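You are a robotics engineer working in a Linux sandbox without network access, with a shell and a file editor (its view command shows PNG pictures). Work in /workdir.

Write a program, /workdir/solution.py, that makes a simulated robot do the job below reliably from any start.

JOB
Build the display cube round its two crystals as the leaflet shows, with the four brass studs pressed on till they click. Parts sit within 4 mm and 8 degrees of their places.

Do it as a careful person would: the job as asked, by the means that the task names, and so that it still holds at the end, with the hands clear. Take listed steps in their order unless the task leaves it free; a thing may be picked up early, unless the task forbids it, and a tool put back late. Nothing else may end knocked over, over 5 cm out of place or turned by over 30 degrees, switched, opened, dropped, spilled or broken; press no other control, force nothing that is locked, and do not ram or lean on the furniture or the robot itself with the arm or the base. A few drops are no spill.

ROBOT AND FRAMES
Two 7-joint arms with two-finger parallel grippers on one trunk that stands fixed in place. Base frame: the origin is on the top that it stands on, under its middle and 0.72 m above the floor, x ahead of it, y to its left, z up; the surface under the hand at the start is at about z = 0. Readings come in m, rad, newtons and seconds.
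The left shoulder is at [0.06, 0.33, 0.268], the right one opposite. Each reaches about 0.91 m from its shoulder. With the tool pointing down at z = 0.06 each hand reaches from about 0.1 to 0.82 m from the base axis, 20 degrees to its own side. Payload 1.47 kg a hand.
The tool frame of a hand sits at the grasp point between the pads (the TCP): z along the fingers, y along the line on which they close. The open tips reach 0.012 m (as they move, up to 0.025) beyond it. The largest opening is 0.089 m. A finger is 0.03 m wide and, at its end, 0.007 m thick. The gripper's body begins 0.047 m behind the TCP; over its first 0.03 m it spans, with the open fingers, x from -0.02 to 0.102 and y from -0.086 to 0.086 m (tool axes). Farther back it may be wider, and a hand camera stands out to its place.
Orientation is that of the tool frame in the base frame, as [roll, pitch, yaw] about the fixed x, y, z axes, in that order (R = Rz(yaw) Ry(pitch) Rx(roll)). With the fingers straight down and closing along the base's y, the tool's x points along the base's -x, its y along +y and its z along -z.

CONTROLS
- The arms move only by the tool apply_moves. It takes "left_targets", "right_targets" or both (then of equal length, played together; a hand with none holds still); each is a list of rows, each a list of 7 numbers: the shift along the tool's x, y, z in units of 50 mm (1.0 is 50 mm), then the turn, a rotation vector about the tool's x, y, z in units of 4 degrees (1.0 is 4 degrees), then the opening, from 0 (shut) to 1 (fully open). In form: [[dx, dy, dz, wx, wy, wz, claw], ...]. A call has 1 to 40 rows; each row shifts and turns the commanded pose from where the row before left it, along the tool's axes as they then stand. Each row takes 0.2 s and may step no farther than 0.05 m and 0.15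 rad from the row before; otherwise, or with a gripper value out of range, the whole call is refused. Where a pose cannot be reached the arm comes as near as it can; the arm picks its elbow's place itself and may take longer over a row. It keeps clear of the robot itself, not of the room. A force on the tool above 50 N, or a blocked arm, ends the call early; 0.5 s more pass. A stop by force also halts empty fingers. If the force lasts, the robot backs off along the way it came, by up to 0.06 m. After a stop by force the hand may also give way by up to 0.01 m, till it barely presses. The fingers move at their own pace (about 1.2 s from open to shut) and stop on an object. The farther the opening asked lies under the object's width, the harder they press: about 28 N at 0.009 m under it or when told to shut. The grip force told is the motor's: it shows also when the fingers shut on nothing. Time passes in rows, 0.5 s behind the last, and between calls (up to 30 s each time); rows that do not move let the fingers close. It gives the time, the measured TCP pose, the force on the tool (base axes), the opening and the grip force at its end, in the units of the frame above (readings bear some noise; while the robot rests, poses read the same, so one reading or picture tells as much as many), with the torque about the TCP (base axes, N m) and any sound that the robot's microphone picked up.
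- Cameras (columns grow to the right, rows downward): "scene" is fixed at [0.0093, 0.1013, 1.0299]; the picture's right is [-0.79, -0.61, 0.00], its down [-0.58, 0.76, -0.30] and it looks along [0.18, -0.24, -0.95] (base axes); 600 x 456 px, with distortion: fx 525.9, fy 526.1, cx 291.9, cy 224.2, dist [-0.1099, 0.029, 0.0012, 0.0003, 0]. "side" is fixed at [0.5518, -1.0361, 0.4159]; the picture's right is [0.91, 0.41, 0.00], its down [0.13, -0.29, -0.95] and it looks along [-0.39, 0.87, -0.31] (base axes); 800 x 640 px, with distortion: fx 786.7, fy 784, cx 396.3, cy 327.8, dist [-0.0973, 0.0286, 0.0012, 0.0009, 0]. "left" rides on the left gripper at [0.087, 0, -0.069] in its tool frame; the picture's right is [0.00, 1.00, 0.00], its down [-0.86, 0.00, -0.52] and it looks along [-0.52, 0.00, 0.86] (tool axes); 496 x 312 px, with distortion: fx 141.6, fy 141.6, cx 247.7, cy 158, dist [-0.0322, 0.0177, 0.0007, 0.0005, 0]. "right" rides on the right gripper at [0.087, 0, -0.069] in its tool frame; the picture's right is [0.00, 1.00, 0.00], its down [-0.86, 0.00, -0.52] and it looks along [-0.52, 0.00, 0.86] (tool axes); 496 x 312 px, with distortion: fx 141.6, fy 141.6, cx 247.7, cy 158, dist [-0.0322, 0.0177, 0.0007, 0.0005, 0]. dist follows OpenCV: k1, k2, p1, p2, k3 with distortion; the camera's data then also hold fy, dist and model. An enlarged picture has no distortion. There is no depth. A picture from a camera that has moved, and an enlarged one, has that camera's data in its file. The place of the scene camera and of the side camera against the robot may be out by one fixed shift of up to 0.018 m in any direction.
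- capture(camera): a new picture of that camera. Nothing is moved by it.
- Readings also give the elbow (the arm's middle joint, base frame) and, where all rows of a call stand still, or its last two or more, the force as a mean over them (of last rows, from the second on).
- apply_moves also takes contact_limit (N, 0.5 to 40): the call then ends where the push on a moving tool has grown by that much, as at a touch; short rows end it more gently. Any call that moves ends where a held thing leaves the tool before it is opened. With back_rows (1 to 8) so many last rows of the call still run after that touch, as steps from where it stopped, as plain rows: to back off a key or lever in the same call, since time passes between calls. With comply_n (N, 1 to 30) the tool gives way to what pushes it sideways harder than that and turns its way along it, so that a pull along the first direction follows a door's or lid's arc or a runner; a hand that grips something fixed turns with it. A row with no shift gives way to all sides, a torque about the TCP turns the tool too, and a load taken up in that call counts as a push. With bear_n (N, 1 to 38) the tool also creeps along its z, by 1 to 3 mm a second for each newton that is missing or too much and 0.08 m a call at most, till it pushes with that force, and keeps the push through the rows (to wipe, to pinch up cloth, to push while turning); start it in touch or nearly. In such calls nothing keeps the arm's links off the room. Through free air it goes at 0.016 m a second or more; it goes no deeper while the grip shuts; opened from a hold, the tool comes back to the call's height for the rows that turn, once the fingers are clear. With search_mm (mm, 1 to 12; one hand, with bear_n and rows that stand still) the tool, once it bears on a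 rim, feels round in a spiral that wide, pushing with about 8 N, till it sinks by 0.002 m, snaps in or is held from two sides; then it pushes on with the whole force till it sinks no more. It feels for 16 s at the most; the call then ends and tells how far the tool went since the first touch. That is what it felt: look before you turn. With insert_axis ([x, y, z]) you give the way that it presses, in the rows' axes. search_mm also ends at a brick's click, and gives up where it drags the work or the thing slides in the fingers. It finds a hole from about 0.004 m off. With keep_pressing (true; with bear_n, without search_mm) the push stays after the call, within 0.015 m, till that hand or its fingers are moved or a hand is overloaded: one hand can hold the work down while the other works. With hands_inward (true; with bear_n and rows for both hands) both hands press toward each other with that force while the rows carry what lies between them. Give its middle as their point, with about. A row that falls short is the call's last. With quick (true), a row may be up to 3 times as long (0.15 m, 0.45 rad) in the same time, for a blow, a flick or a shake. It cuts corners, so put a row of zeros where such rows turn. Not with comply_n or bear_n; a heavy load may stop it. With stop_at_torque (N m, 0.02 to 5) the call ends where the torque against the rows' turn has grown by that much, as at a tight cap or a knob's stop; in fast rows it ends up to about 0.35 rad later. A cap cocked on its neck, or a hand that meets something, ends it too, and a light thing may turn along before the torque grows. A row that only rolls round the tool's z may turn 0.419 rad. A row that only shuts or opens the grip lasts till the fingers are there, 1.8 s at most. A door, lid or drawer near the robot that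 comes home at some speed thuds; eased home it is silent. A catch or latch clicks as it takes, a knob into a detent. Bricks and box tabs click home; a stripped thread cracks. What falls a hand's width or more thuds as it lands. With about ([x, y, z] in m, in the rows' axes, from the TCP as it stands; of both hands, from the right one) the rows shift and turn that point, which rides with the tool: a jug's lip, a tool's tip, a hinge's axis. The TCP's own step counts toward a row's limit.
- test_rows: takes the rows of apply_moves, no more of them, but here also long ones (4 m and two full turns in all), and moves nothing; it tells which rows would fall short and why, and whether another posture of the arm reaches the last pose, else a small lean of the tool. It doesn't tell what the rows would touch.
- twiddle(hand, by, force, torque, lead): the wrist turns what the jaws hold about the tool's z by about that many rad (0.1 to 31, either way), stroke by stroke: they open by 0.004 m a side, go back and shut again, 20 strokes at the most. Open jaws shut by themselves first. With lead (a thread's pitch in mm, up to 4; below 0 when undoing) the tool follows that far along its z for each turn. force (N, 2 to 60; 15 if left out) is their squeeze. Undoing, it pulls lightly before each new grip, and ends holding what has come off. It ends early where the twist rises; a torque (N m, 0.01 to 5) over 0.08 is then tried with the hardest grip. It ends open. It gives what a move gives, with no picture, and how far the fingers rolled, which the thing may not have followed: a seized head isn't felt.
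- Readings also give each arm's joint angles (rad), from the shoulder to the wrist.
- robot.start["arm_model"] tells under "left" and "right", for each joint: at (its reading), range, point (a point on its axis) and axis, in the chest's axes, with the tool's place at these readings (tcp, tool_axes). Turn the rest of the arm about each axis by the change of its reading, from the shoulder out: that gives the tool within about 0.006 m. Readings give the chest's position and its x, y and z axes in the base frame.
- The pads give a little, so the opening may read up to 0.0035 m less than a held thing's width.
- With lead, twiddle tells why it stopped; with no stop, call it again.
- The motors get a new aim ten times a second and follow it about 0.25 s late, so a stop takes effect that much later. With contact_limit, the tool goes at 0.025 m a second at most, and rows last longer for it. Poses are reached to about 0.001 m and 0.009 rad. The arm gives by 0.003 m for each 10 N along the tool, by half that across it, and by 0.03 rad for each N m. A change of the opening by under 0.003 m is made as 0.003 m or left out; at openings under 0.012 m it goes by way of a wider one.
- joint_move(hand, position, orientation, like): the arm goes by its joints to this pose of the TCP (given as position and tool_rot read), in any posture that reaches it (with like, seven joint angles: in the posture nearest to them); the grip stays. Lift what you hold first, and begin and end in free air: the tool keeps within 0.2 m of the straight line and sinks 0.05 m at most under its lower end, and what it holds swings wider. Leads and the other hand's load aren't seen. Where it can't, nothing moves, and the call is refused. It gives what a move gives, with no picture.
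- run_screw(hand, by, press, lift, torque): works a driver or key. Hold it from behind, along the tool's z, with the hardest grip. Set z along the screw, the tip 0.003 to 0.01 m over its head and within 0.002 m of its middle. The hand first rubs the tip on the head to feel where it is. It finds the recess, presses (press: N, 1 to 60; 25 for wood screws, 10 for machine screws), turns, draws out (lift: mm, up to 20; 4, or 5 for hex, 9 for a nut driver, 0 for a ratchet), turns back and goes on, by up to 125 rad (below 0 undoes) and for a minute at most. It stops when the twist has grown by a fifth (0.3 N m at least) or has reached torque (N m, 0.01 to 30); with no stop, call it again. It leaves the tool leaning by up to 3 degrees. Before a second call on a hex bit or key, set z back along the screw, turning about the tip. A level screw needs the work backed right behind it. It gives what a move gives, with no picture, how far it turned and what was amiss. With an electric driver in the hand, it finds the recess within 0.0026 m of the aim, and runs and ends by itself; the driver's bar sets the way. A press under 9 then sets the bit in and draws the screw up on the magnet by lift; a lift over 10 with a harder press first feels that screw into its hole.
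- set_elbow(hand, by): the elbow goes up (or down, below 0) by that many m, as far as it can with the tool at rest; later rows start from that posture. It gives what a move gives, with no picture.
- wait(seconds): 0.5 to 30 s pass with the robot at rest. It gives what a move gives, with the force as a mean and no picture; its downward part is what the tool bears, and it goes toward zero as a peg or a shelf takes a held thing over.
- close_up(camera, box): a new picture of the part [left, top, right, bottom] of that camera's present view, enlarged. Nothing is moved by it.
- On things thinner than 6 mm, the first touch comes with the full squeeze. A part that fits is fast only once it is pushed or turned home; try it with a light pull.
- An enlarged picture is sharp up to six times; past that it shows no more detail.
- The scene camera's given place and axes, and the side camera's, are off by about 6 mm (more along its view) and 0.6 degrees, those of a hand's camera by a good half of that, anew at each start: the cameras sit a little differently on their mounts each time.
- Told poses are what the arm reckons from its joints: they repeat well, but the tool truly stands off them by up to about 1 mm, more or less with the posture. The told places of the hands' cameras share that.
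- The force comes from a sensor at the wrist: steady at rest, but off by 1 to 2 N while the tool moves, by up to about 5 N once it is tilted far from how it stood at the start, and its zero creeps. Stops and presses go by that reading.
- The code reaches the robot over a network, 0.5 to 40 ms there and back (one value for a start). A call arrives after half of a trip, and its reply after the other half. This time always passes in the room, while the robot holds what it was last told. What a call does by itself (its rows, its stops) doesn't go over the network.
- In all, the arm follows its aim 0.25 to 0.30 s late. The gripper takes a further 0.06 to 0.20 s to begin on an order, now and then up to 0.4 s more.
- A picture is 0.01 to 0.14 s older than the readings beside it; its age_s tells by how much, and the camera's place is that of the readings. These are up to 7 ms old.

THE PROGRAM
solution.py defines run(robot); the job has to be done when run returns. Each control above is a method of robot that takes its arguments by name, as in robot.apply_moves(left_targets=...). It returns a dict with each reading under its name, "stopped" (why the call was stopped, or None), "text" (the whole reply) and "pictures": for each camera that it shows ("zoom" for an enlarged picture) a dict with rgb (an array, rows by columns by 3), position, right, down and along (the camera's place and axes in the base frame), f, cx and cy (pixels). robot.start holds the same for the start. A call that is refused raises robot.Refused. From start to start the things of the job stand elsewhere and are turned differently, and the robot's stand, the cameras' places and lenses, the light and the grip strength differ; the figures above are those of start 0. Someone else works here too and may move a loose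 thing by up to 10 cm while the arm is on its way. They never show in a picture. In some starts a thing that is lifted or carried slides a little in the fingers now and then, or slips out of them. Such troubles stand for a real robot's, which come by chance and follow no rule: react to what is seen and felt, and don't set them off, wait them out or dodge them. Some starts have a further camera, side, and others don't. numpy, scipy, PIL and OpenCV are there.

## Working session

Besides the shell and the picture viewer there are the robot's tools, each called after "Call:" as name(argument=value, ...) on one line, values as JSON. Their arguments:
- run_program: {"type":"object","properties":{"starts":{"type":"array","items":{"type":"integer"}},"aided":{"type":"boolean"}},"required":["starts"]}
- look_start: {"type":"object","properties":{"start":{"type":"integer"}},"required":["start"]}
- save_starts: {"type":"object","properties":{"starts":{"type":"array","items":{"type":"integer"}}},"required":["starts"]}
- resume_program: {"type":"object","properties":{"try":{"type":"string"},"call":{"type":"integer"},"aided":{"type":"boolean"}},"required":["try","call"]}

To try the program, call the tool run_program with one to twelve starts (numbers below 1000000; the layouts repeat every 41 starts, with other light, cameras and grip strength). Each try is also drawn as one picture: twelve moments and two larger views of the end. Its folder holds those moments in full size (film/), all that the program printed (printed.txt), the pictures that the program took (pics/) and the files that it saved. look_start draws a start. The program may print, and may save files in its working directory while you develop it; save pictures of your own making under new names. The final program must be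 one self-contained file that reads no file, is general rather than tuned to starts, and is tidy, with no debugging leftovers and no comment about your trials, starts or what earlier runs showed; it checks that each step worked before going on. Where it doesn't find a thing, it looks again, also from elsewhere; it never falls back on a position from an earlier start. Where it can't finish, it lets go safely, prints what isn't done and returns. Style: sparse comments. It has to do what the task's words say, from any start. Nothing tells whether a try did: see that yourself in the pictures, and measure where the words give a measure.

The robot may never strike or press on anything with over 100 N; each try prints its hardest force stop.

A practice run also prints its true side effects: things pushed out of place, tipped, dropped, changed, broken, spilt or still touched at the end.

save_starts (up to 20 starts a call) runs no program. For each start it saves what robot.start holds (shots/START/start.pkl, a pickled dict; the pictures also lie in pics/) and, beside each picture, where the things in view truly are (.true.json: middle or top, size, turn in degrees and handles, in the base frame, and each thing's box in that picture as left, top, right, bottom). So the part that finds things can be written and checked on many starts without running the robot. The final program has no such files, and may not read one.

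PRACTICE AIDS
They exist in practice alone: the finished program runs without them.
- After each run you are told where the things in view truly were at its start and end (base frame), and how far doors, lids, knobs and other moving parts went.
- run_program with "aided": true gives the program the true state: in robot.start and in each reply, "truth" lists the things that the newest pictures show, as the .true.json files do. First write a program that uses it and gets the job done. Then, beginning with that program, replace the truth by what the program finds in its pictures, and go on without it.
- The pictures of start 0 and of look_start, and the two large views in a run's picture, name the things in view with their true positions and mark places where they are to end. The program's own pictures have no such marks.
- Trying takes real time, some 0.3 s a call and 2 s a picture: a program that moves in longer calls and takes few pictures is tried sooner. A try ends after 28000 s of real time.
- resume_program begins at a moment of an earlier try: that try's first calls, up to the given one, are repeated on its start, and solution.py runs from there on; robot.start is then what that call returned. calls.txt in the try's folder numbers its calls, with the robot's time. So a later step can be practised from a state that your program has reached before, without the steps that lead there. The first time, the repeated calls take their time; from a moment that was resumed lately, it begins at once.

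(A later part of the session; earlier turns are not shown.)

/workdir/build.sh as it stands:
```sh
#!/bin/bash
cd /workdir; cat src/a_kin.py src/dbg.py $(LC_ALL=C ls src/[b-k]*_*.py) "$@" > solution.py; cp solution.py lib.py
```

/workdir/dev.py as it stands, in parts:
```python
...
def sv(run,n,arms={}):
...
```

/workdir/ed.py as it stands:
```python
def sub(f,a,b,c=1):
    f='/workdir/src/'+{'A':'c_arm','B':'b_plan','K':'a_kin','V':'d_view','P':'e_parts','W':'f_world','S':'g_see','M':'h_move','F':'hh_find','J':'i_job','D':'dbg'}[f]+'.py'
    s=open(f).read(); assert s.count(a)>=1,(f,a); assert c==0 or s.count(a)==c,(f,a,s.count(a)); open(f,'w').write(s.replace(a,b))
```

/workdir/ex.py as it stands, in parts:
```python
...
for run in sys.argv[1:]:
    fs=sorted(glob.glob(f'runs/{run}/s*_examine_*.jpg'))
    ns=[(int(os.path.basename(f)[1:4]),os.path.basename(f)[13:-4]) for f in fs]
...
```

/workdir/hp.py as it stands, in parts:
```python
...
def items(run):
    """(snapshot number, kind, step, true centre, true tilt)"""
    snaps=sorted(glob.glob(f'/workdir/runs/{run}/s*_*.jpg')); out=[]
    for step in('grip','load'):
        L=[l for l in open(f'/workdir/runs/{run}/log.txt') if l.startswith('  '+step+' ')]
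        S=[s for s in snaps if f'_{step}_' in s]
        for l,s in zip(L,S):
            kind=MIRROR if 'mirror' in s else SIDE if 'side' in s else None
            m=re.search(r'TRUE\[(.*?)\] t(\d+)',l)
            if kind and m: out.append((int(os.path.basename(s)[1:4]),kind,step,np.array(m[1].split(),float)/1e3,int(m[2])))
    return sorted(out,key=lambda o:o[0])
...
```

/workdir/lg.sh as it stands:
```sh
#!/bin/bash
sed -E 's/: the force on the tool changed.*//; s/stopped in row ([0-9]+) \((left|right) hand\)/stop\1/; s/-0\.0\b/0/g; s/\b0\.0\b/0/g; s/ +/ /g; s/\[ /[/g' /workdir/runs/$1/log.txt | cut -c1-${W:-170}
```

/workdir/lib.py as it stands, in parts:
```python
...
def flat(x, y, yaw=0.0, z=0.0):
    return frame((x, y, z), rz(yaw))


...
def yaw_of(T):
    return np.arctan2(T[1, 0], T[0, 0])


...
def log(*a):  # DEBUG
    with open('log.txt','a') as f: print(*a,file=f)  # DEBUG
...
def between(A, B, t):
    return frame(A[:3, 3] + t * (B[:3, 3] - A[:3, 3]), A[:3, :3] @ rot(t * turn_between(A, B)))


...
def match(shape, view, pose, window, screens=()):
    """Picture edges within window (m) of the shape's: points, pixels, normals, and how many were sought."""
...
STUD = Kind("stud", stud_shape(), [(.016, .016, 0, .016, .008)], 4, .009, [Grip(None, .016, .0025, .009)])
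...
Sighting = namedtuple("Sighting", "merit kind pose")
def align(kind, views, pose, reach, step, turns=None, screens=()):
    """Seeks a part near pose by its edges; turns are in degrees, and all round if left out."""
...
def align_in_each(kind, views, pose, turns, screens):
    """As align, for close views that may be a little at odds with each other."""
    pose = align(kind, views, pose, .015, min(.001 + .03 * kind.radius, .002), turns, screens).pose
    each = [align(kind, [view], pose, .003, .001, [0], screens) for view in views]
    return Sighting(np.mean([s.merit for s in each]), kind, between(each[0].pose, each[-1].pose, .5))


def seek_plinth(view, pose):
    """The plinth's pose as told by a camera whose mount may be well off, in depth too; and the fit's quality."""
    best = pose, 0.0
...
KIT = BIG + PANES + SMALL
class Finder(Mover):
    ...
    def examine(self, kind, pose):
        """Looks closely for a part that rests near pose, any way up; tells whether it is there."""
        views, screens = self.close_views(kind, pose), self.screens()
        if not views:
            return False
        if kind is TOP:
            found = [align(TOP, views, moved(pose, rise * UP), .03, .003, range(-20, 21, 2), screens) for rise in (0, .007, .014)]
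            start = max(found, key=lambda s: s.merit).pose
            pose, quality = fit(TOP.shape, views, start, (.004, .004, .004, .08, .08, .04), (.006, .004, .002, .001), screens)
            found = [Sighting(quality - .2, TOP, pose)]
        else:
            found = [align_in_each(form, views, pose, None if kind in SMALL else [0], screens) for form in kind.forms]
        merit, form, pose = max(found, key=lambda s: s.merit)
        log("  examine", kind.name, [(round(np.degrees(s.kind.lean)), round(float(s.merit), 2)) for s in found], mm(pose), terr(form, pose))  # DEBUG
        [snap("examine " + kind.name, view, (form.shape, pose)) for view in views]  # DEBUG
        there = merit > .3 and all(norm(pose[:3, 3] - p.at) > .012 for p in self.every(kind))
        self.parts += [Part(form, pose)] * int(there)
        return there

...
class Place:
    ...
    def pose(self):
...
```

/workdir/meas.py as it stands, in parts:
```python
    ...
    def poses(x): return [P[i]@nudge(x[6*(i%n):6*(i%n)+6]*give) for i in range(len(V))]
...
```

```bash
cd /workdir; for s in 1 17 24 7 19 28; do echo "== $s"; W=190 ./lg.sh 027_start$s | grep -E "LOST|TROUBLE|MISSED|DROPPED|REFUSED|SWING|felt|examine|guess|thud|stood" ; done
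```

```text
== 1
== 17
 felt [0.0199 0.0224] -1.3 TRUE[0.4 0. -1.4] t0
SWING OFF stopped (left hand): the held thing left the tool; the commanded pose is now the measured one [-0.2858 0.1876 0.0258 2.2018 0.0955 1.0928 0.2054] [-0.29 0.187 0.03 2.201 0.094 1.09
 DROPPED clip [438.9 411.4 92.5 | 180.0 20.0 30.1] stopped (left hand): the held thing left the tool; the commanded pose is now the measured one
LOST the clip is not where it was
 examine clip [(0, 0.62), (90, 0.14), (90, 0.13)] [437.3 411.5 0 | 0 0 -60.2] TRUE[0.8 0.4 0. ] t0
== 24
 felt [0.0202 0.0199] 0.1 TRUE[-0.1 -3. -0.3] t0
 DROPPED stud [445.9 279.9 74.1 | -180.0 28.3 -114.9] stop5: the held thing left the tool; the commanded pose is now the measured one
LOST the stud is not where it was
 examine stud [(0, 0.27), (49, 0.25), (90, 0.47), (118, 0.26), (180, 0.13)] [462.5 271.2 0 | 0 0 -136.6] TRUE[-0.9 1.2 0. ] t90
LOST the stud is not where it was
 examine stud [(0, 0.35), (49, 0.26), (90, 0.43), (118, 0.31), (180, 0.18)] [463.6 271.9 0 | 0 0 39.4] TRUE[-0.3 -1. 0. ] t90
 stood [1.5 0.1 -0.7 | 0 -0.1 -0.2] [0.1 -0.3 0.1] stop15
LOST the stud is not where it was
 examine stud [(0, 0.41), (49, 0.23), (90, 0.2), (118, 0.16), (180, 0.72)] [358.0 5.8 0 | 0 0 0] TRUE[-2. 0.2 0.2] t180
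 stood [1.0 0 -0.7 | 0.1 -0.2 0.1] [-0.1 -0.7 0.2] stop14
LOST the stud is not where it was
 examine stud [(0, 0.24), (49, 0.26), (90, 0.22), (118, 0.24), (180, 0.15)] [325.4 -10.1 0 | 0 0 144.5] TRUE[-0.8 1.8 -1.6] t90
 guess 0.35 90 [325.0 -13.0 0 | 0 0 169.8] TRUE[0.2 -1. -0. ] t90
 examine stud [(0, 0.26), (49, 0.3), (90, 0.37), (118, 0.14), (180, 0.14)] [324.5 -10.1 0 | 0 0 152.7] TRUE[-1.3 1.5 0. ] t90
 stood [0.9 0.4 -0.4 | 0.1 -0.2 -0.1] [-0.3 -0.5 0.1] stop15
LOST the stud is not where it was
 examine stud [(0, 0.48), (49, 0.3), (90, 0.32), (118, 0.22), (180, 0.45)] [356.8 1.3 0 | 0 0 0] TRUE[-1.8 0.7 0. ] t164
LOST the stud is not where it was
 guess 0.43 49 [199.6 277.7 139.7 | 0 0 145.4] TRUE[0.1 0.9 -1.3] t146
 examine stud [(0, 0.36), (49, 0.48), (90, 0.29), (118, 0.18), (180, 0.28)] [197.5 277.8 139.7 | 0 0 152.2] TRUE[-1.7 -0. -1.3] t146
LOST the stud is not where it was
 examine stud [(0, 0.31), (49, 0.44), (90, 0.32), (118, 0.27), (180, 0.12)] [198.6 276.3 139.7 | 0 0 160.5] TRUE[-0.1 -0.8 -1.3] t146
 stood [0.3 0.4 -2.5 | -0.3 -0.2 -0.2] [0.1 0.3 0.9] stop12
LOST the stud is not where it was
 examine stud [(0, 0.44), (49, 0.32), (90, 0.29), (118, 0.25), (180, 0.45)] [320.9 -28.2 0 | 0 0 0] TRUE[0.1 -0.8 0.1] t164
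 stood [0.6 0.3 -0.6 | -0.3 -0.1 0.2] [0.3 -0.3 0.6] stop15
LOST the stud is not where it was
 examine stud [(0, 0.28), (49, 0.28), (90, 0.52), (118, 0.3), (180, 0.15)] [317.8 -12.2 0 | 0 0 -118.4] TRUE[-0.6 -1.3 0. ] t90
 stood [0.4 0.2 -0.6 | 0.1 -0.1 0] [0. -0.5 0.7] stop16
LOST the stud is not where it was
 examine stud [(0, 0.72), (49, 0.18), (90, 0.15), (118, 0.18), (180, 0.21)] [357.4 6.0 0 | 0 0 0] TRUE[-2.4 -0. 0. ] t0
== 7
 felt [0.0222 0.0223] -0.1 TRUE[0.7 0.6 0.2] t0
REFUSED it found no way there; nothing moved [-1.121 0.478 1.777 2.283 -0.281 1.892 0.075] [-0.5642 -0.1618 1.2563 2.0446 -0.0983 1.9559 -0.2019]
SWING OFF None [-0.5642 -0.1618 1.2563 2.0446 -0.0983 1.9559 -0.2019] [-0.925 0.258 1.782 2.026 -0.257 2.028 0.141]
REFUSED it found no way there; nothing moved [-0.925 0.258 1.782 2.026 -0.257 2.028 0.141] [-0.2327 -0.0842 0.8887 2.1867 -0.0741 1.7371 0.2874]
SWING OFF None [-0.2327 -0.0842 0.8887 2.1867 -0.0741 1.7371 0.2874] [-1.082 0.237 1.826 2.178 -0.23 1.78 0.522]
 MISSED -0.12882884050392399 0.0012
== 19
 felt [0.0201 0.0199] 0.1 TRUE[1.1 -3. -0.3] t0
SWING OFF None [1.2609 0.4479 -0.1583 0.6143 0.3332 1.7785 1.3433] [1.241 0.449 -0.113 0.62 0.307 1.773 1.353]
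== 28
 felt [0.0201 0.0199] 0.1 TRUE[1. -0.1 -0.4] t0
 felt [0.0293 0.0246] 3.9 TRUE[0.3 -0.3 0.1] t4
 felt [0.0246 0.0243] 0.2 TRUE[-0.2 -3.5 -0. ] t0
 DROPPED clip [419.3 176.0 88.4 | 179.9 0 -149.1] stop6: the held thing left the tool; the commanded pose is now the measured one
LOST the clip is not where it was
 examine clip [(0, 0.02), (90, 0.03), (90, 0.04)] [407.0 168.6 0 | 0 0 35.0] OLD[14.7 -0. 5. ] t0
 guess 0.43 90 [393.1 160.9 0 | 0 0 33.4] TRUE[-6.7 1. -0. ] t90
 examine clip [(0, 0.27), (90, 0.12), (90, 0.42)] [392.9 161.5 0 | 0 0 33.0] TRUE[-6.8 0.3 -0. ] t90
 stood [-0.2 -0.2 0.4 | -0.1 -0.1 0] [0.5 -0.6 1.9] stop16
LOST the clip is not where it was
 examine clip [(0, 0.7), (90, 0.21), (90, 0.08)] [358.1 169.4 0 | 0 0 -0.1] TRUE[0.9 0.6 0. ] t0
 DROPPED clip [182.1 -23.0 160.7 | -179.9 0.1 -157.2] None
LOST the clip is not where it was
 examine clip [(0, 0.68), (90, 0.22), (90, 0.18)] [182.9 -20.0 118.0 | 0 0 113.3] TRUE[-0. -0.1 0. ] t1
```

```bash
cd /workdir && W=150 ./lg.sh 027_start24 | grep -E "^pick|outlook|reviewed|surveyed" | cut -c1-400 | head -70
```

```text
outlook right [356.7 29.1 381.0 | -165.5 0 93.1] 6 416 3.6
surveyed le plTRUE[3.7 -2.1 -0. ] toTRUE[4.4 -0.2 0.5] raTRUE[-1.6 3.6 -0. ] miTRUE[3.7 1.9 -0. ] siTRUE[-2. 3.4 0.5] siTRUE[-1.9 3.6 0.5] stTRUE[1.9 
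outlook right [240.5 48.9 378.4 | -165.7 -0.5 -88.6] 7 237 82.2
reviewed le plTRUE[-0.1 0.3 0. ] toTRUE[0.7 0.2 0.5] raOLD[3.4 -1.1 -0. ] miTRUE[-1. -3. -0.] siTRUE[3.1 -1.3 0.5] siTRUE[3.2 -0.9 0.5] sqTRUE[-0.1 -2
pick tall crystal 0 right 0 0.0285 0.016 [] 82.2
pick squat crystal 0 right 0.2 0.0375 0.016 [] 118.5
pick mirror 0 left -0.65 0.005 0.009 [] 147.8
pick side pane 0 left 0.5 0.005 0.016 [] 222.6
pick side pane 0 left 0.5 0.005 0.016 [] 278.4
pick clip 0 right 0 0.0132 0.016 [] 338.7
pick clip 0 right -0.2 0.0132 0.016 [] 385.1
pick clip 0 left -0.65 0.0132 0.009 [] 426.3
pick clip 0 left -0.65 0.0132 0.009 [] 462.6
pick clip 0 right -0.2 0.0132 0.016 [] 506.3
pick top pane 0 right -0.2 0.022 0.016 [] 551.8
pick stud 0 right 0 0.016 0.016 [] 586.5
pick stud 0 right 0 0.016 0.016 [] 634.2
pick stud 0 left -0.5 0.016 0.009 [] 677.7
pick stud 0 left -0.5 0.016 0.009 [] 715.7
pick stud 90 left 0.18000000000000002 0.016 0.009 relay [np.float64(1.08)] 748.3
pick stud 90 left 0 0.016 0.016 relay [np.float64(1.08)] 773.2
pick stud 180 left 0 0.016 0.016 relay [np.float64(1.08)] 821.7
outlook left [396.4 136.0 385.0 | -165.3 0.2 -177.8] 3 3 867.8
pick stud 90 left 0 0.016 0.016 relay [np.float64(1.08)] 875.4
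pick stud 90 left 0 0.016 0.016 relay [np.float64(1.08)] 882.7
pick stud 0 left -0.5 0.016 0.009 [] 925.0
pick stud 0 left -0.5 0.016 0.009 [] 956.9
outlook left [306.0 484.1 384.5 | -165.2 0.1 -178.0] 4 36 1005.5
outlook left [311.2 226.6 384.3 | -165.2 0.2 92.0] 5 15 1013.8
outlook left [198.2 95.7 385.0 | -165.2 -0.1 2.0] 3 11 1018.3
outlook left [185.8 479.0 384.8 | -165.3 0.2 -178.1] 3 8 1025.5
pick stud 49 left 0.9000000000000001 0.016 0.016 relay [np.float64(0.044788666522778686)] 1036.5
pick stud 49 right 0.9000000000000001 0.016 0.016 relay [np.float64(0.044788666522778686)] 1055.3
pick stud 180 left 0 0.016 0.016 relay [np.float64(1.08)] 1110.0
pick stud 90 left 0 0.016 0.016 relay [np.float64(1.08)] 1169.4
pick stud 0 left -0.5 0.016 0.009 [] 1218.8
pick stud 0 right 0 0.016 0.016 [] 1288.0
```

```bash
cd /workdir && W=150 ./lg.sh 027_start28 | grep -B24 -A8 "DROPPED clip \[182" ; W=150 ./lg.sh 027_start7 | grep -B16 -A26 "MISSED"
```

```text
 lifted 0.0127 [-0.1 -0.4 0.5] None
 stood [-0.2 -0.2 0.4 | -0.1 -0.1 0] [0.5 -0.6 1.9] stop16
LOST the clip is not where it was
 TRUTH clip [((0.124, 0.121, 0.133), 0), ((0.182, 0.146, 0.133), 0), ((0.244, 0.003, 0.133), 0), ((0.359, 0.17, 0.015), 0)]
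 examine clip [(0, 0.7), (90, 0.21), (90, 0.08)] [358.1 169.4 0 | 0 0 -0.1] TRUE[0.9 0.6 0. ] t0
pick clip 0 left 0 0.0132 0.016 [] 638.4
 sight clip [358.2 169.6 0 | 0 0 0.1] off [0.1 0.2 0 | 0 0 0.2] 0.67 0.85 TRUE[0.8 0.4 0. ] t0
 gap 0.0127 [-0.3 -0.4 0.8] [0 0.1 -0.3 | -0.1 -0.1 0.2] None
 grip [-0.6 -0.2 0 | 0 0 0] 0.5 TRUE[0.5 0.6 -0. ] t0
 lifted 0.0127 [0.1 -0.7 0.6] None
 measure plinth [0.1 -1.5 0 | 0 0 0] 0.8 TRUE[-0.4 0.8 0. ] t0
 load 8.8 0.33 0.0127 TRUE[0.5 2.6 -7.8] t23
 load 8.8 0.39 0.0127 TRUE[-0. 1.6 -7.6] t23
 measure side pane [77.8 -1.1 18.0 | 0 0.3 179.9] 0.83 TRUE[-0. -1.9 0.5] t0
 at [0.2 0.3 19.4 | 0.1 0.2 -0.2] [-0.1 -0.3 1.2] 0.0127
 load 8.8 0.34 0.0127 TRUE[0. 2.3 -7.4] t23
 at [0.2 0.3 19.4 | 0.1 0.2 -0.2] [-0.1 -0.3 1.2] 0.0127
 bear [-0.8 0.8 21.9] [-0.3 -0.3 3.9]
 bear [-0.8 0.8 21.9] [-0.2 0. 3.6]
 bear [-1. 0.1 21.1] [-1.8 -0.4 6. ]
 bear [-1.1 1.7 16.7] [0.2 0.3 0.2]
 bear [-0.9 2. 12.4] [0.3 0.2 -0.3]
 bear [-1.5 1.7 8.7] [0. 0. 1.9]
 bear [-0.9 0.3 8.8] [-0.9 0. 7.5]
 DROPPED clip [182.1 -23.0 160.7 | -179.9 0.1 -157.2] None
LOST the clip is not where it was
 TRUTH clip [((0.124, 0.121, 0.133), 0), ((0.182, 0.146, 0.133), 0), ((0.184, -0.022, 0.133), 0), ((0.242, 0.003, 0.133), 0)]
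 examine clip [(0, 0.68), (90, 0.22), (90, 0.18)] [182.9 -20.0 118.0 | 0 0 113.3] TRUE[-0. -0.1 0. ] t1
pick top pane 0 left 0 0.022 0.016 [] 684.2
 sight top pane [392.6 -234.9 0 | 0 0 102.0] off [2.6 -2.6 0 | 0 0 -0.2] 0.73 0.96 TRUE[-0.4 -1.4 0.5] t0
 gap 0.022 [-0.1 -0.3 0.5] [-0.2 -0.6 0.3 | -0.1 0 -0.1] None
 grip [0.2 0 0 | 0 0 0] 0.71 TRUE[-0.3 -1.6 0.5] t0
 lifted 0.022 [-0.1 -0.2 -0.4] None
 measure plinth [-1.6 -1.0 0 | 0 0 0] 0.72 TRUE[1.1 1.8 0. ] t0
 inspect [0 1.7 0 | 0 -0.2 0.1] 0.47 TRUE[0.5 0.4 0.5] t1 [0 2.0 0.8 | 0.2 0.1 -0.1] 0.49
pick side pane 0 left -0.65 0.005 0.009 [] 307.1
 sight side pane [220.4 357.8 10.0 | 0 0.5 -111.6] off [-1.7 0 0 | 0 0.5 -0.1] 0.84 0.96 TRUE[-0.3 1.8 0.5] t0
 gap 0.0049 [-0.1 -0.2 -0.1] [0.1 -0.3 -0.2 | 0 -0.1 0] None
 grip [0.7 0 0 | 0 0 0] 0.73 TRUE[-0.6 1.8 0.5] t0
 lifted 0.0049 [-0.2 0. -0.6] None
 measure plinth [1.5 -0.6 0 | 0 0 0] 0.71 TRUE[-0.3 2.4 0. ] t0
 load -0.2 0.81 0.0049 TRUE[-0.9 1.5 -0.4] t0
 foot [-0.7 1.2 0 | 0 0 0] 0.92 TRUE[0.2 0.6 0.3] t0
 measure plinth [-0.5 -0.2 0 | 0 0 0] 0.61 TRUE[0.2 2.5 0. ] t0
 bear [1.1 0.1 19.9] [5. 0.3 4.5]
 bear [1.2 0.4 19.8] [4. -0.3 2.4]
 bear [1.6 0.1 19.6] [3.1 0. 3. ]
 bear [1.6 0.1 19.6] [3.1 0. 2.9]
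 at [-0.1 -1.8 19.6 | -0.1 0.1 -0.1] [3.1 -0.1 2.4] 0.0052
 MISSED -0.12882884050392399 0.0012
 load 0 0.84 0.0052 TRUE[0.4 0.6 -0.3] t0
 foot [-0.1 0.1 0 | 0 0 0] 1.0 TRUE[0.2 0.6 0.4] t0
 measure plinth [0.4 1.1 0 | 0 0 0] 0.76 TRUE[-0.2 1.4 0. ] t0
 bear [0.3 -0. -0.2] [-0.6 2.1 5.8]
 bear [0.3 0.5 -0.2] [0. 0.4 5. ]
 at [0.1 -1.5 -0.2 | 0 0.2 -0.2] [-0.1 0.6 4.4] 0.0049
 measure side pane [78.3 1.5 18.0 | 0 -0.2 179.7] 0.92 TRUE[0.7 0.4 0.5] t0
 measure plinth [-0.5 0.2 0 | 0 0 0] 0.76 TRUE[0.3 1.2 0. ] t0
 inspect [0 0.8 0 | 0 0.2 0.1] 0.59 TRUE[-0.3 -1.8 0.5] t0 [0 0.7 0.7 | 0 0 0] 0.62
pick clip 0 right 0 0.0132 0.016 [] 373.4
 sight clip [439.6 67.8 0 | 0 0 50.7] off [-1.6 -0.8 0 | 0 0 0.2] 0.58 0.77 TRUE[1.1 -0.9 0. ] t0
 gap 0.0133 [0.2 0.4 -0.3] [0 0.1 0.5 | 0 -0.1 0] None
 grip [-0.7 0.4 0 | 0 0 0] 0.66 TRUE[1.1 -2. -0. ] t0
 lifted 0.0128 [0. 0.2 -0.4] None
 measure plinth [-0.3 -0.6 0 | 0 0 0.2] 0.92 TRUE[0.5 1.8 0. ] t0
 load 0 0.89 0.0128 TRUE[1.5 -1.9 0.3] t0
 load 0 0.89 0.0128 TRUE[1.4 -1.9 0.5] t0
 measure side pane [-77.9 1.7 18.0 | 0 0.4 0.1] 0.67 TRUE[0.1 0.5 0.5] t0
 at [0.2 0.8 6.0 | -0.1 0 -0.2] [-0.1 0.3 0. ] 0.0128
 load 0 0.91 0.0128 TRUE[1.3 -2.4 -0. ] t0
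 at [0.2 0.8 6.0 | -0.1 0 -0.2] [-0.1 0.3 0. ] 0.0128
 bear [0.2 -1.5 5.4] [-0.3 0.2 0. ]
 bear [-0.6 -0.9 3.1] [-2.5 0.2 2.4]
 bear [-0.8 -0.5 2.9] [-3.4 0.1 5.1]
 bear [-1. -0.7 2.9] [-1.5 0.2 5.1]
 bear [-1. -0.7 2.9] [-1.5 0.1 4.9]
```

```bash
cd /workdir && cat > ex2.py <<'EOF'
import sys,re,glob,os
from dev import *
from lib import *
KN={k.name.replace(' ','_'):k for k in KIT}
for run in sys.argv[1:]:
    fs=sorted(glob.glob(f'runs/{run}/s*_examine_stud.jpg'))
    ns=[int(os.path.basename(f)[1:4]) for f in fs]
    for a,b in zip(ns[::2],ns[1::2]):
        views=[sv(run,a),sv(run,b)]; pose=views[0].poses[0]; form=STUD.forms[2]
        s=align(form,views,pose,.004,.001); out=[]
        if s.merit<.15: continue
        for flip in (0,np.pi):
            p=s.pose@flat(0,0,flip)
            each=[align(form,[v],p,.003,.001,[-15,0,15]) for v in views]
            out.append('%4.0f: %s'%(np.degrees(yaw_of(p)),'/'.join('%.2f'%e.merit for e in each)))
        print(run,a,'ran %.0f'%np.degrees(yaw_of(pose)),' | '.join(out))
EOF
python3 ex2.py 027_start24 024_start9; ls runs/027_start24/*examine* | head -30 | xargs -n1 basename | tr '\n' ' '
```

```text
027_start24 113 ran -137 -136: 0.31/0.63 |   44: 0.12/0.33
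027_start24 116 ran 39   39: 0.35/0.50 | -141: 0.58/0.40
027_start24 121 ran 0  -10: 0.28/0.22 |  170: 0.28/0.13
027_start24 126 ran 145  -23: 0.51/0.45 |  157: 0.29/0.38
027_start24 128 ran 153  -29: 0.50/0.40 |  151: 0.36/0.43
027_start24 134 ran -0  -98: 0.43/0.23 |   82: 0.26/0.06
027_start24 146 ran 152   80: 0.25/0.32 | -100: 0.18/0.29
027_start24 149 ran 160 -117: 0.41/0.21 |   63: 0.26/0.30
027_start24 154 ran 0  119: 0.17/0.38 |  -61: 0.13/0.28
027_start24 159 ran -118 -120: 0.61/0.42 |   60: 0.36/0.16
024_start9 21 ran 155  161: 0.39/0.57 |  -19: 0.42/0.38
024_start9 24 ran 159  159: 0.65/0.58 |  -21: 0.32/0.44
024_start9 29 ran -0   78: 0.20/0.21 | -102: 0.17/0.15
024_start9 34 ran 3    3: 0.64/0.52 | -177: 0.36/0.39
024_start9 39 ran -0   82: 0.23/0.21 |  -98: 0.18/0.16
024_start9 76 ran 172  172: 0.46/0.68 |   -8: 0.41/0.37
024_start9 81 ran 0   74: 0.11/0.28 | -106: 0.20/0.20
s113_examine_stud.jpg s114_examine_stud.jpg s116_examine_stud.jpg s117_examine_stud.jpg s121_examine_stud.jpg s122_examine_stud.jpg s126_examine_stud.jpg s127_examine_stud.jpg s128_examine_stud.jpg s129_examine_stud.jpg s134_examine_stud.jpg s135_examine_stud.jpg s146_examine_stud.jpg s147_examine_stud.jpg s149_examine_stud.jpg s150_examine_stud.jpg s154_examine_stud.jpg s155_examine_stud.jpg s159_examine_stud.jpg s160_examine_stud.jpg s164_examine_stud.jpg s165_examine_stud.jpg 
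```

```bash
cd /workdir && python3 - <<'EOF'
import glob,re
for f in sorted(glob.glob('runs/0[12]*/log.txt')):
    if int(f[5:8])<15: continue
    pick=None; shown=False
    for l in open(f):
        if l.startswith('pick'): pick=l.split('[')[0].strip()[5:]; shown=False
        m=re.match(r'  load (-?[\d.]+) (-?[\d.]+|nan) ([\d.]+) (TRUE|OLD)\[(.*)\] t(\d+)',l)
        if m and not shown:
            z=float(m[5].split()[2])
            if abs(float(m[1]))>1.2 or int(m[6])>2 or abs(z)>2 or not float(m[2])>.45: print(f[5:-8],pick,'|',re.sub(' +',' ',l.strip())); shown=True
        if 'DROPPED' in l: print(f[5:-8],pick,'|',l.strip()[:70])
EOF
grep -c "^pick" runs/0{17,23,25,26,27}*/log.txt | awk -F: '{s+=$2} END {print s}'
```

```text
017_start2 mirror left 0 0.005 0.016  139.5 | load 0.0 0.56 0.0048 TRUE[ -0.8 -1.2 -12.1] t0
017_start2 mirror left 0 0.005 0.016  251.6 | load 0.0 0.81 0.0048 TRUE[-0.2 0.6 9. ] t9
017_start2 clip left 0 0.0132 0.016  368.4 | load 3.5 0.74 0.0128 TRUE[-0.4 -2. 0.6] t0
017_start2 clip left -0.2 0.0132 0.016  482.8 | DROPPED clip [288.8 -227.1 180.5 | 180.0 11.4 -60.2] stopped (left han
017_start3 tall crystal right 0 0.0285 0.016  72.1 | load 0.0 0.4 0.0284 TRUE[ 0.4 -1.6 0. ] t0
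017_start3 squat crystal left 0 0.0375 0.016  113.9 | load 5.5 0.45 0.0364 TRUE[-0.2 -0.4 -0.7] t0
017_start3 side pane left 0.5 0.005 0.016  208.6 | load 4.3 0.66 0.0048 TRUE[-0.6 -0.9 0.2] t1
017_start3 stud right 0.8 0.016 0.016 relay 482.6 | load 1.5 0.57 0.0156 TRUE[ 0.9 0.2 -1.1] t4
017_start8 mirror left 0 0.005 0.016  234.2 | load 0.0 0.42 0.0048 TRUE[ 0.3 -0.5 -0.4] t0
017_start8 side pane left 0.25 0.005 0.016  313.7 | load 0.0 0.44 0.0048 TRUE[-0.1 1.6 0.2] t0
017_start8 stud left 0 0.016 0.016  612.8 | load 0.0 0.41 0.016 TRUE[ 0.6 -1.2 -0.5] t0
018_start0 clip left 0.8 0.005 0.016 relay 338.9 | load 1.5 0.84 0.0048 TRUE[-1.2 -1.8 1.1] t0
023_start6 mirror left 0 0.005 0.016  153.8 | load 19.5 0.71 0.0047 TRUE[ 2. 1.8 19.3] t0
023_start7 squat crystal right 0 0.0375 0.016  290.3 | DROPPED squat crystal [303.1 67.5 80.3 | -179.7 0.1 90.1] None
025_start2 side pane 0 right 0 0.005 0.016 | DROPPED side pane [271.6 219.4 174.5 | 179.9 0.2 175.0] stopped in row
025_start2 stud 0 left -0.2 0.016 0.016 | load 0.3 0.69 0.0156 TRUE[-0.2 -0.4 -1.1] t3
025_start2 stud 0 left 0 0.016 0.016 | load 0.0 0.44 0.0161 TRUE[-0.6 1.5 -0.6] t0
025_start7 squat crystal 0 right 0 0.0375 0.016 | DROPPED squat crystal [421.8 169.3 97.3 | -180.0 -0.2 -0.1] stopped in
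025_start7 mirror 0 left 0 0.005 0.016 | load 4.3 0.16 0.0049 TRUE[ 2. 1.3 -33.2] t1
025_start7 side pane 0 left 0.5 0.005 0.016 | load 5.3 0.69 0.0049 TRUE[-0. -2. 1.] t2
026_start1 mirror 0 left -0.25 0.005 0.016 | load 0.0 0.93 0.0048 TRUE[ 0.6 -1.5 -2.4] t0
026_start24 mirror 0 left -0.65 0.005 0.009 | load 14.0 0.35 0.0048 TRUE[ 0. -3.3 0. ] t0
026_start4 mirror 0 left 0 0.005 0.016 | load 19.8 0.5 0.005 TRUE[ 0.6 -1.8 0.1] t0
027_start1 stud 0 right 0.65 0.016 0.009 relay | load 10.5 0.13 0.0159 TRUE[ 1.4 -0.3 -0.2] t0
027_start17 mirror 0 left 0 0.005 0.016 | load 0.5 0.35 0.0048 TRUE[ 0.3 -0.9 0.3] t0
027_start17 clip 0 left -0.35 0.0132 0.016 relay | DROPPED clip [438.9 411.4 92.5 | 180.0 20.0 30.1] stopped (left hand):
027_start17 stud 0 right 0 0.016 0.016 | load 6.0 0.34 0.0161 TRUE[ 1.9 0. -0.3] t1
027_start19 mirror 0 left 0 0.005 0.016 | load -0.2 0.44 0.0048 TRUE[ 1.2 -3.1 -0.6] t0
027_start19 stud 0 right 0 0.016 0.016 | load 0.0 0.42 0.0161 TRUE[-0.2 -0.6 0. ] t0
027_start24 mirror 0 left -0.65 0.005 0.009 | load 14.5 0.37 0.0048 TRUE[-0. -3.2 0.3] t0
027_start24 stud 0 left -0.5 0.016 0.009 | DROPPED stud [445.9 279.9 74.1 | -180.0 28.3 -114.9] stopped in row 5 
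027_start24 stud 0 left -0.5 0.016 0.009 | load 0.0 0.74 0.016 TRUE[ 1.4 -7.8 1.5] t173
027_start28 mirror 0 left 0 0.005 0.016 | load -0.2 0.34 0.0047 TRUE[ 0.6 -0.6 -0.4] t0
027_start28 side pane 0 left -0.65 0.005 0.009 | load 1.8 0.9 0.0053 TRUE[-0.3 2.7 -4.6] t4
027_start28 side pane 0 left -0.25 0.005 0.016 | load 2.5 0.83 0.0047 TRUE[ 0.2 -4.3 -2.6] t0
027_start28 clip 0 left -0.2 0.0132 0.016 | load 7.0 0.75 0.0133 TRUE[-0.2 -1.5 0.8] t3
027_start28 clip 0 left 0 0.0132 0.016 | DROPPED clip [419.3 176.0 88.4 | 179.9 0.0 -149.1] stopped in row 6 (l
027_start28 clip 0 left 0 0.0132 0.016 | load 8.8 0.33 0.0127 TRUE[ 0.5 2.6 -7.8] t23
027_start28 clip 0 left 0 0.0132 0.016 | DROPPED clip [182.1 -23.0 160.7 | -179.9 0.1 -157.2] None
027_start7 mirror 0 left 0 0.005 0.016 | load 2.8 0.64 0.0049 TRUE[ 1.6 1.4 -2.6] t0
027_start7 clip 0 left -0.2 0.0132 0.016 | load 5.0 0.68 0.0128 TRUE[ 0.9 -1.9 -0.5] t1
027_start7 stud 0 left -0.35 0.016 0.016 relay | load 2.3 0.74 0.0157 TRUE[ 2.1 -1.2 -0.2] t3
347
```

```bash
cd /workdir && python3 - <<'EOF'
from ed import *
sub('S','''    pose = align(kind, views, pose, .015, min(.001 + .03 * kind.radius, .002), turns, screens).pose
    each = [align(kind, [view], pose, .003, .001, [0], screens) for view in views]
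    return Sighting(np.mean([s.merit for s in each]), kind, between(each[0].pose, each[-1].pose, .5))
''','''    pose = align(kind, views, pose, .015, min(.001 + .03 * kind.radius, .002), turns, screens).pose
    found = []
    for ends, turns in [(0, (-12, 0, 12)), (np.pi, (-12, 0, 12))] if kind.lean and not kind.round else [(0, [0])]:
        each = [align(kind, [view], pose @ flat(0, 0, ends), .003, .001, turns, screens) for view in views]
        found.append(Sighting(np.mean([s.merit for s in each]), kind, between(each[0].pose, each[-1].pose, .5)))
    return max(found, key=lambda s: s.merit)
''')
sub('F','''        merit, form, pose = max(found, key=lambda s: s.merit)
        log("  examine"''','''        merit, form, pose = max(found, key=lambda s: s.merit * (1 if s.kind.lean else .75))
        log("  examine"''')
EOF
./build.sh; cat > ex3.py <<'EOF'
import sys,re,glob,os
from dev import *
from lib import *
KN={k.name.replace(' ','_'):k for k in KIT}
for run in sys.argv[1:]:
    fs=sorted(glob.glob(f'runs/{run}/s*_examine_*.jpg'))
    tr=[l.split()[-1] for l in open(f'runs/{run}/log.txt') if l.startswith('  examine')]
    ns=[(int(os.path.basename(f)[1:4]),os.path.basename(f)[13:-4]) for f in fs]
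    for (a,k),(b,_),t in zip(ns[::2],ns[1::2],tr):
        kind=KN[k]; views=[sv(run,a),sv(run,b)]; pose=views[0].poses[0]
        found=[align_in_each(f,views,pose,None,()) for f in kind.forms]
        m,f,p=max(found,key=lambda s:s.merit*(1 if s.kind.lean else .75))
        if m>.15: print(run,a,k,t,'->',round(np.degrees(f.lean)),'%.2f'%m,'yaw %.0f'%np.degrees(yaw_of(p)),[round(float(s.merit),2) for s in found])
EOF
python3 ex3.py 027_start24 024_start9 027_start28 027_start17
```

```text
027_start24 113 stud t90 -> 90 0.48 yaw -137 [0.25, 0.32, 0.48, 0.32, 0.12]
027_start24 116 stud t90 -> 90 0.48 yaw -140 [0.35, 0.29, 0.48, 0.34, 0.18]
027_start24 121 stud t180 -> 180 0.72 yaw 0 [0.41, 0.25, 0.22, 0.21, 0.72]
027_start24 126 stud t90 -> 49 0.29 yaw -20 [0.27, 0.29, 0.22, 0.23, 0.14]
027_start24 128 stud t90 -> 90 0.46 yaw -28 [0.27, 0.22, 0.46, 0.25, 0.14]
027_start24 134 stud t164 -> 180 0.45 yaw -0 [0.49, 0.32, 0.34, 0.25, 0.45]
027_start24 146 stud t146 -> 49 0.49 yaw 143 [0.34, 0.49, 0.28, 0.26, 0.23]
027_start24 149 stud t146 -> 49 0.48 yaw 161 [0.33, 0.48, 0.36, 0.28, 0.12]
027_start24 154 stud t164 -> 180 0.45 yaw 0 [0.43, 0.33, 0.31, 0.18, 0.45]
027_start24 159 stud t90 -> 90 0.51 yaw -119 [0.28, 0.32, 0.51, 0.29, 0.14]
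027_start24 164 stud t0 -> 0 0.72 yaw 0 [0.72, 0.25, 0.18, 0.2, 0.21]
024_start9 21 stud t90 -> 90 0.48 yaw 160 [0.25, 0.36, 0.48, 0.3, 0.12]
024_start9 24 stud t90 -> 90 0.61 yaw 158 [0.19, 0.34, 0.61, 0.25, 0.11]
024_start9 29 stud t0 -> 0 0.70 yaw -0 [0.7, 0.24, 0.24, 0.18, 0.24]
024_start9 34 stud t90 -> 90 0.58 yaw 2 [0.37, 0.37, 0.58, 0.31, 0.22]
024_start9 39 stud t0 -> 0 0.72 yaw -0 [0.72, 0.22, 0.23, 0.19, 0.23]
024_start9 43 clip t90 -> 90 0.46 yaw -138 [0.27, 0.46, 0.17]
024_start9 48 clip t0 -> 0 0.75 yaw -30 [0.75, 0.24, 0.24]
024_start9 52 squat_crystal t132 -> 180 0.16 yaw 102 [0.09, 0.04, 0.03, 0.08, 0.16]
024_start9 54 squat_crystal t132 -> 131 0.59 yaw -25 [0.16, 0.18, 0.15, 0.59, 0.1]
024_start9 59 squat_crystal t74 -> 73 0.51 yaw 54 [0.31, 0.51, 0.33, 0.21, 0.12]
024_start9 65 tall_crystal t87 -> 86 0.57 yaw 134 [0.09, 0.57, 0.49]
024_start9 70 tall_crystal t0 -> 0 0.61 yaw 0 [0.61, 0.05, 0.06]
024_start9 76 stud t90 -> 90 0.58 yaw 172 [0.28, 0.46, 0.58, 0.32, 0.19]
024_start9 81 stud t0 -> 0 0.75 yaw -0 [0.75, 0.24, 0.22, 0.24, 0.22]
024_start9 85 clip t90 -> 90 0.40 yaw -81 [0.25, 0.4, 0.16]
024_start9 87 clip t90 -> 90 0.46 yaw -80 [0.28, 0.46, 0.26]
024_start9 92 clip t0 -> 0 0.63 yaw 90 [0.63, 0.18, 0.16]
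027_start28 84 clip t0 -> 90 0.41 yaw 33 [0.3, 0.2, 0.41]
027_start28 86 clip t90 -> 90 0.42 yaw 33 [0.27, 0.12, 0.42]
027_start28 91 clip t0 -> 0 0.70 yaw 180 [0.7, 0.21, 0.23]
027_start28 100 clip t1 -> 0 0.68 yaw 113 [0.68, 0.24, 0.28]
027_start17 86 clip t0 -> 0 0.61 yaw -60 [0.61, 0.14, 0.14]
```

```bash
cd /workdir && ./build.sh && python3 -c "import solution" && grep -c DEBUG solution.py && grep -n "align_in_each" solution.py
```

```text
82
1386:def align_in_each(kind, views, pose, turns, screens):
1705:            found = [align_in_each(form, views, pose, None if kind in SMALL else [0], screens) for form in kind.forms]
```

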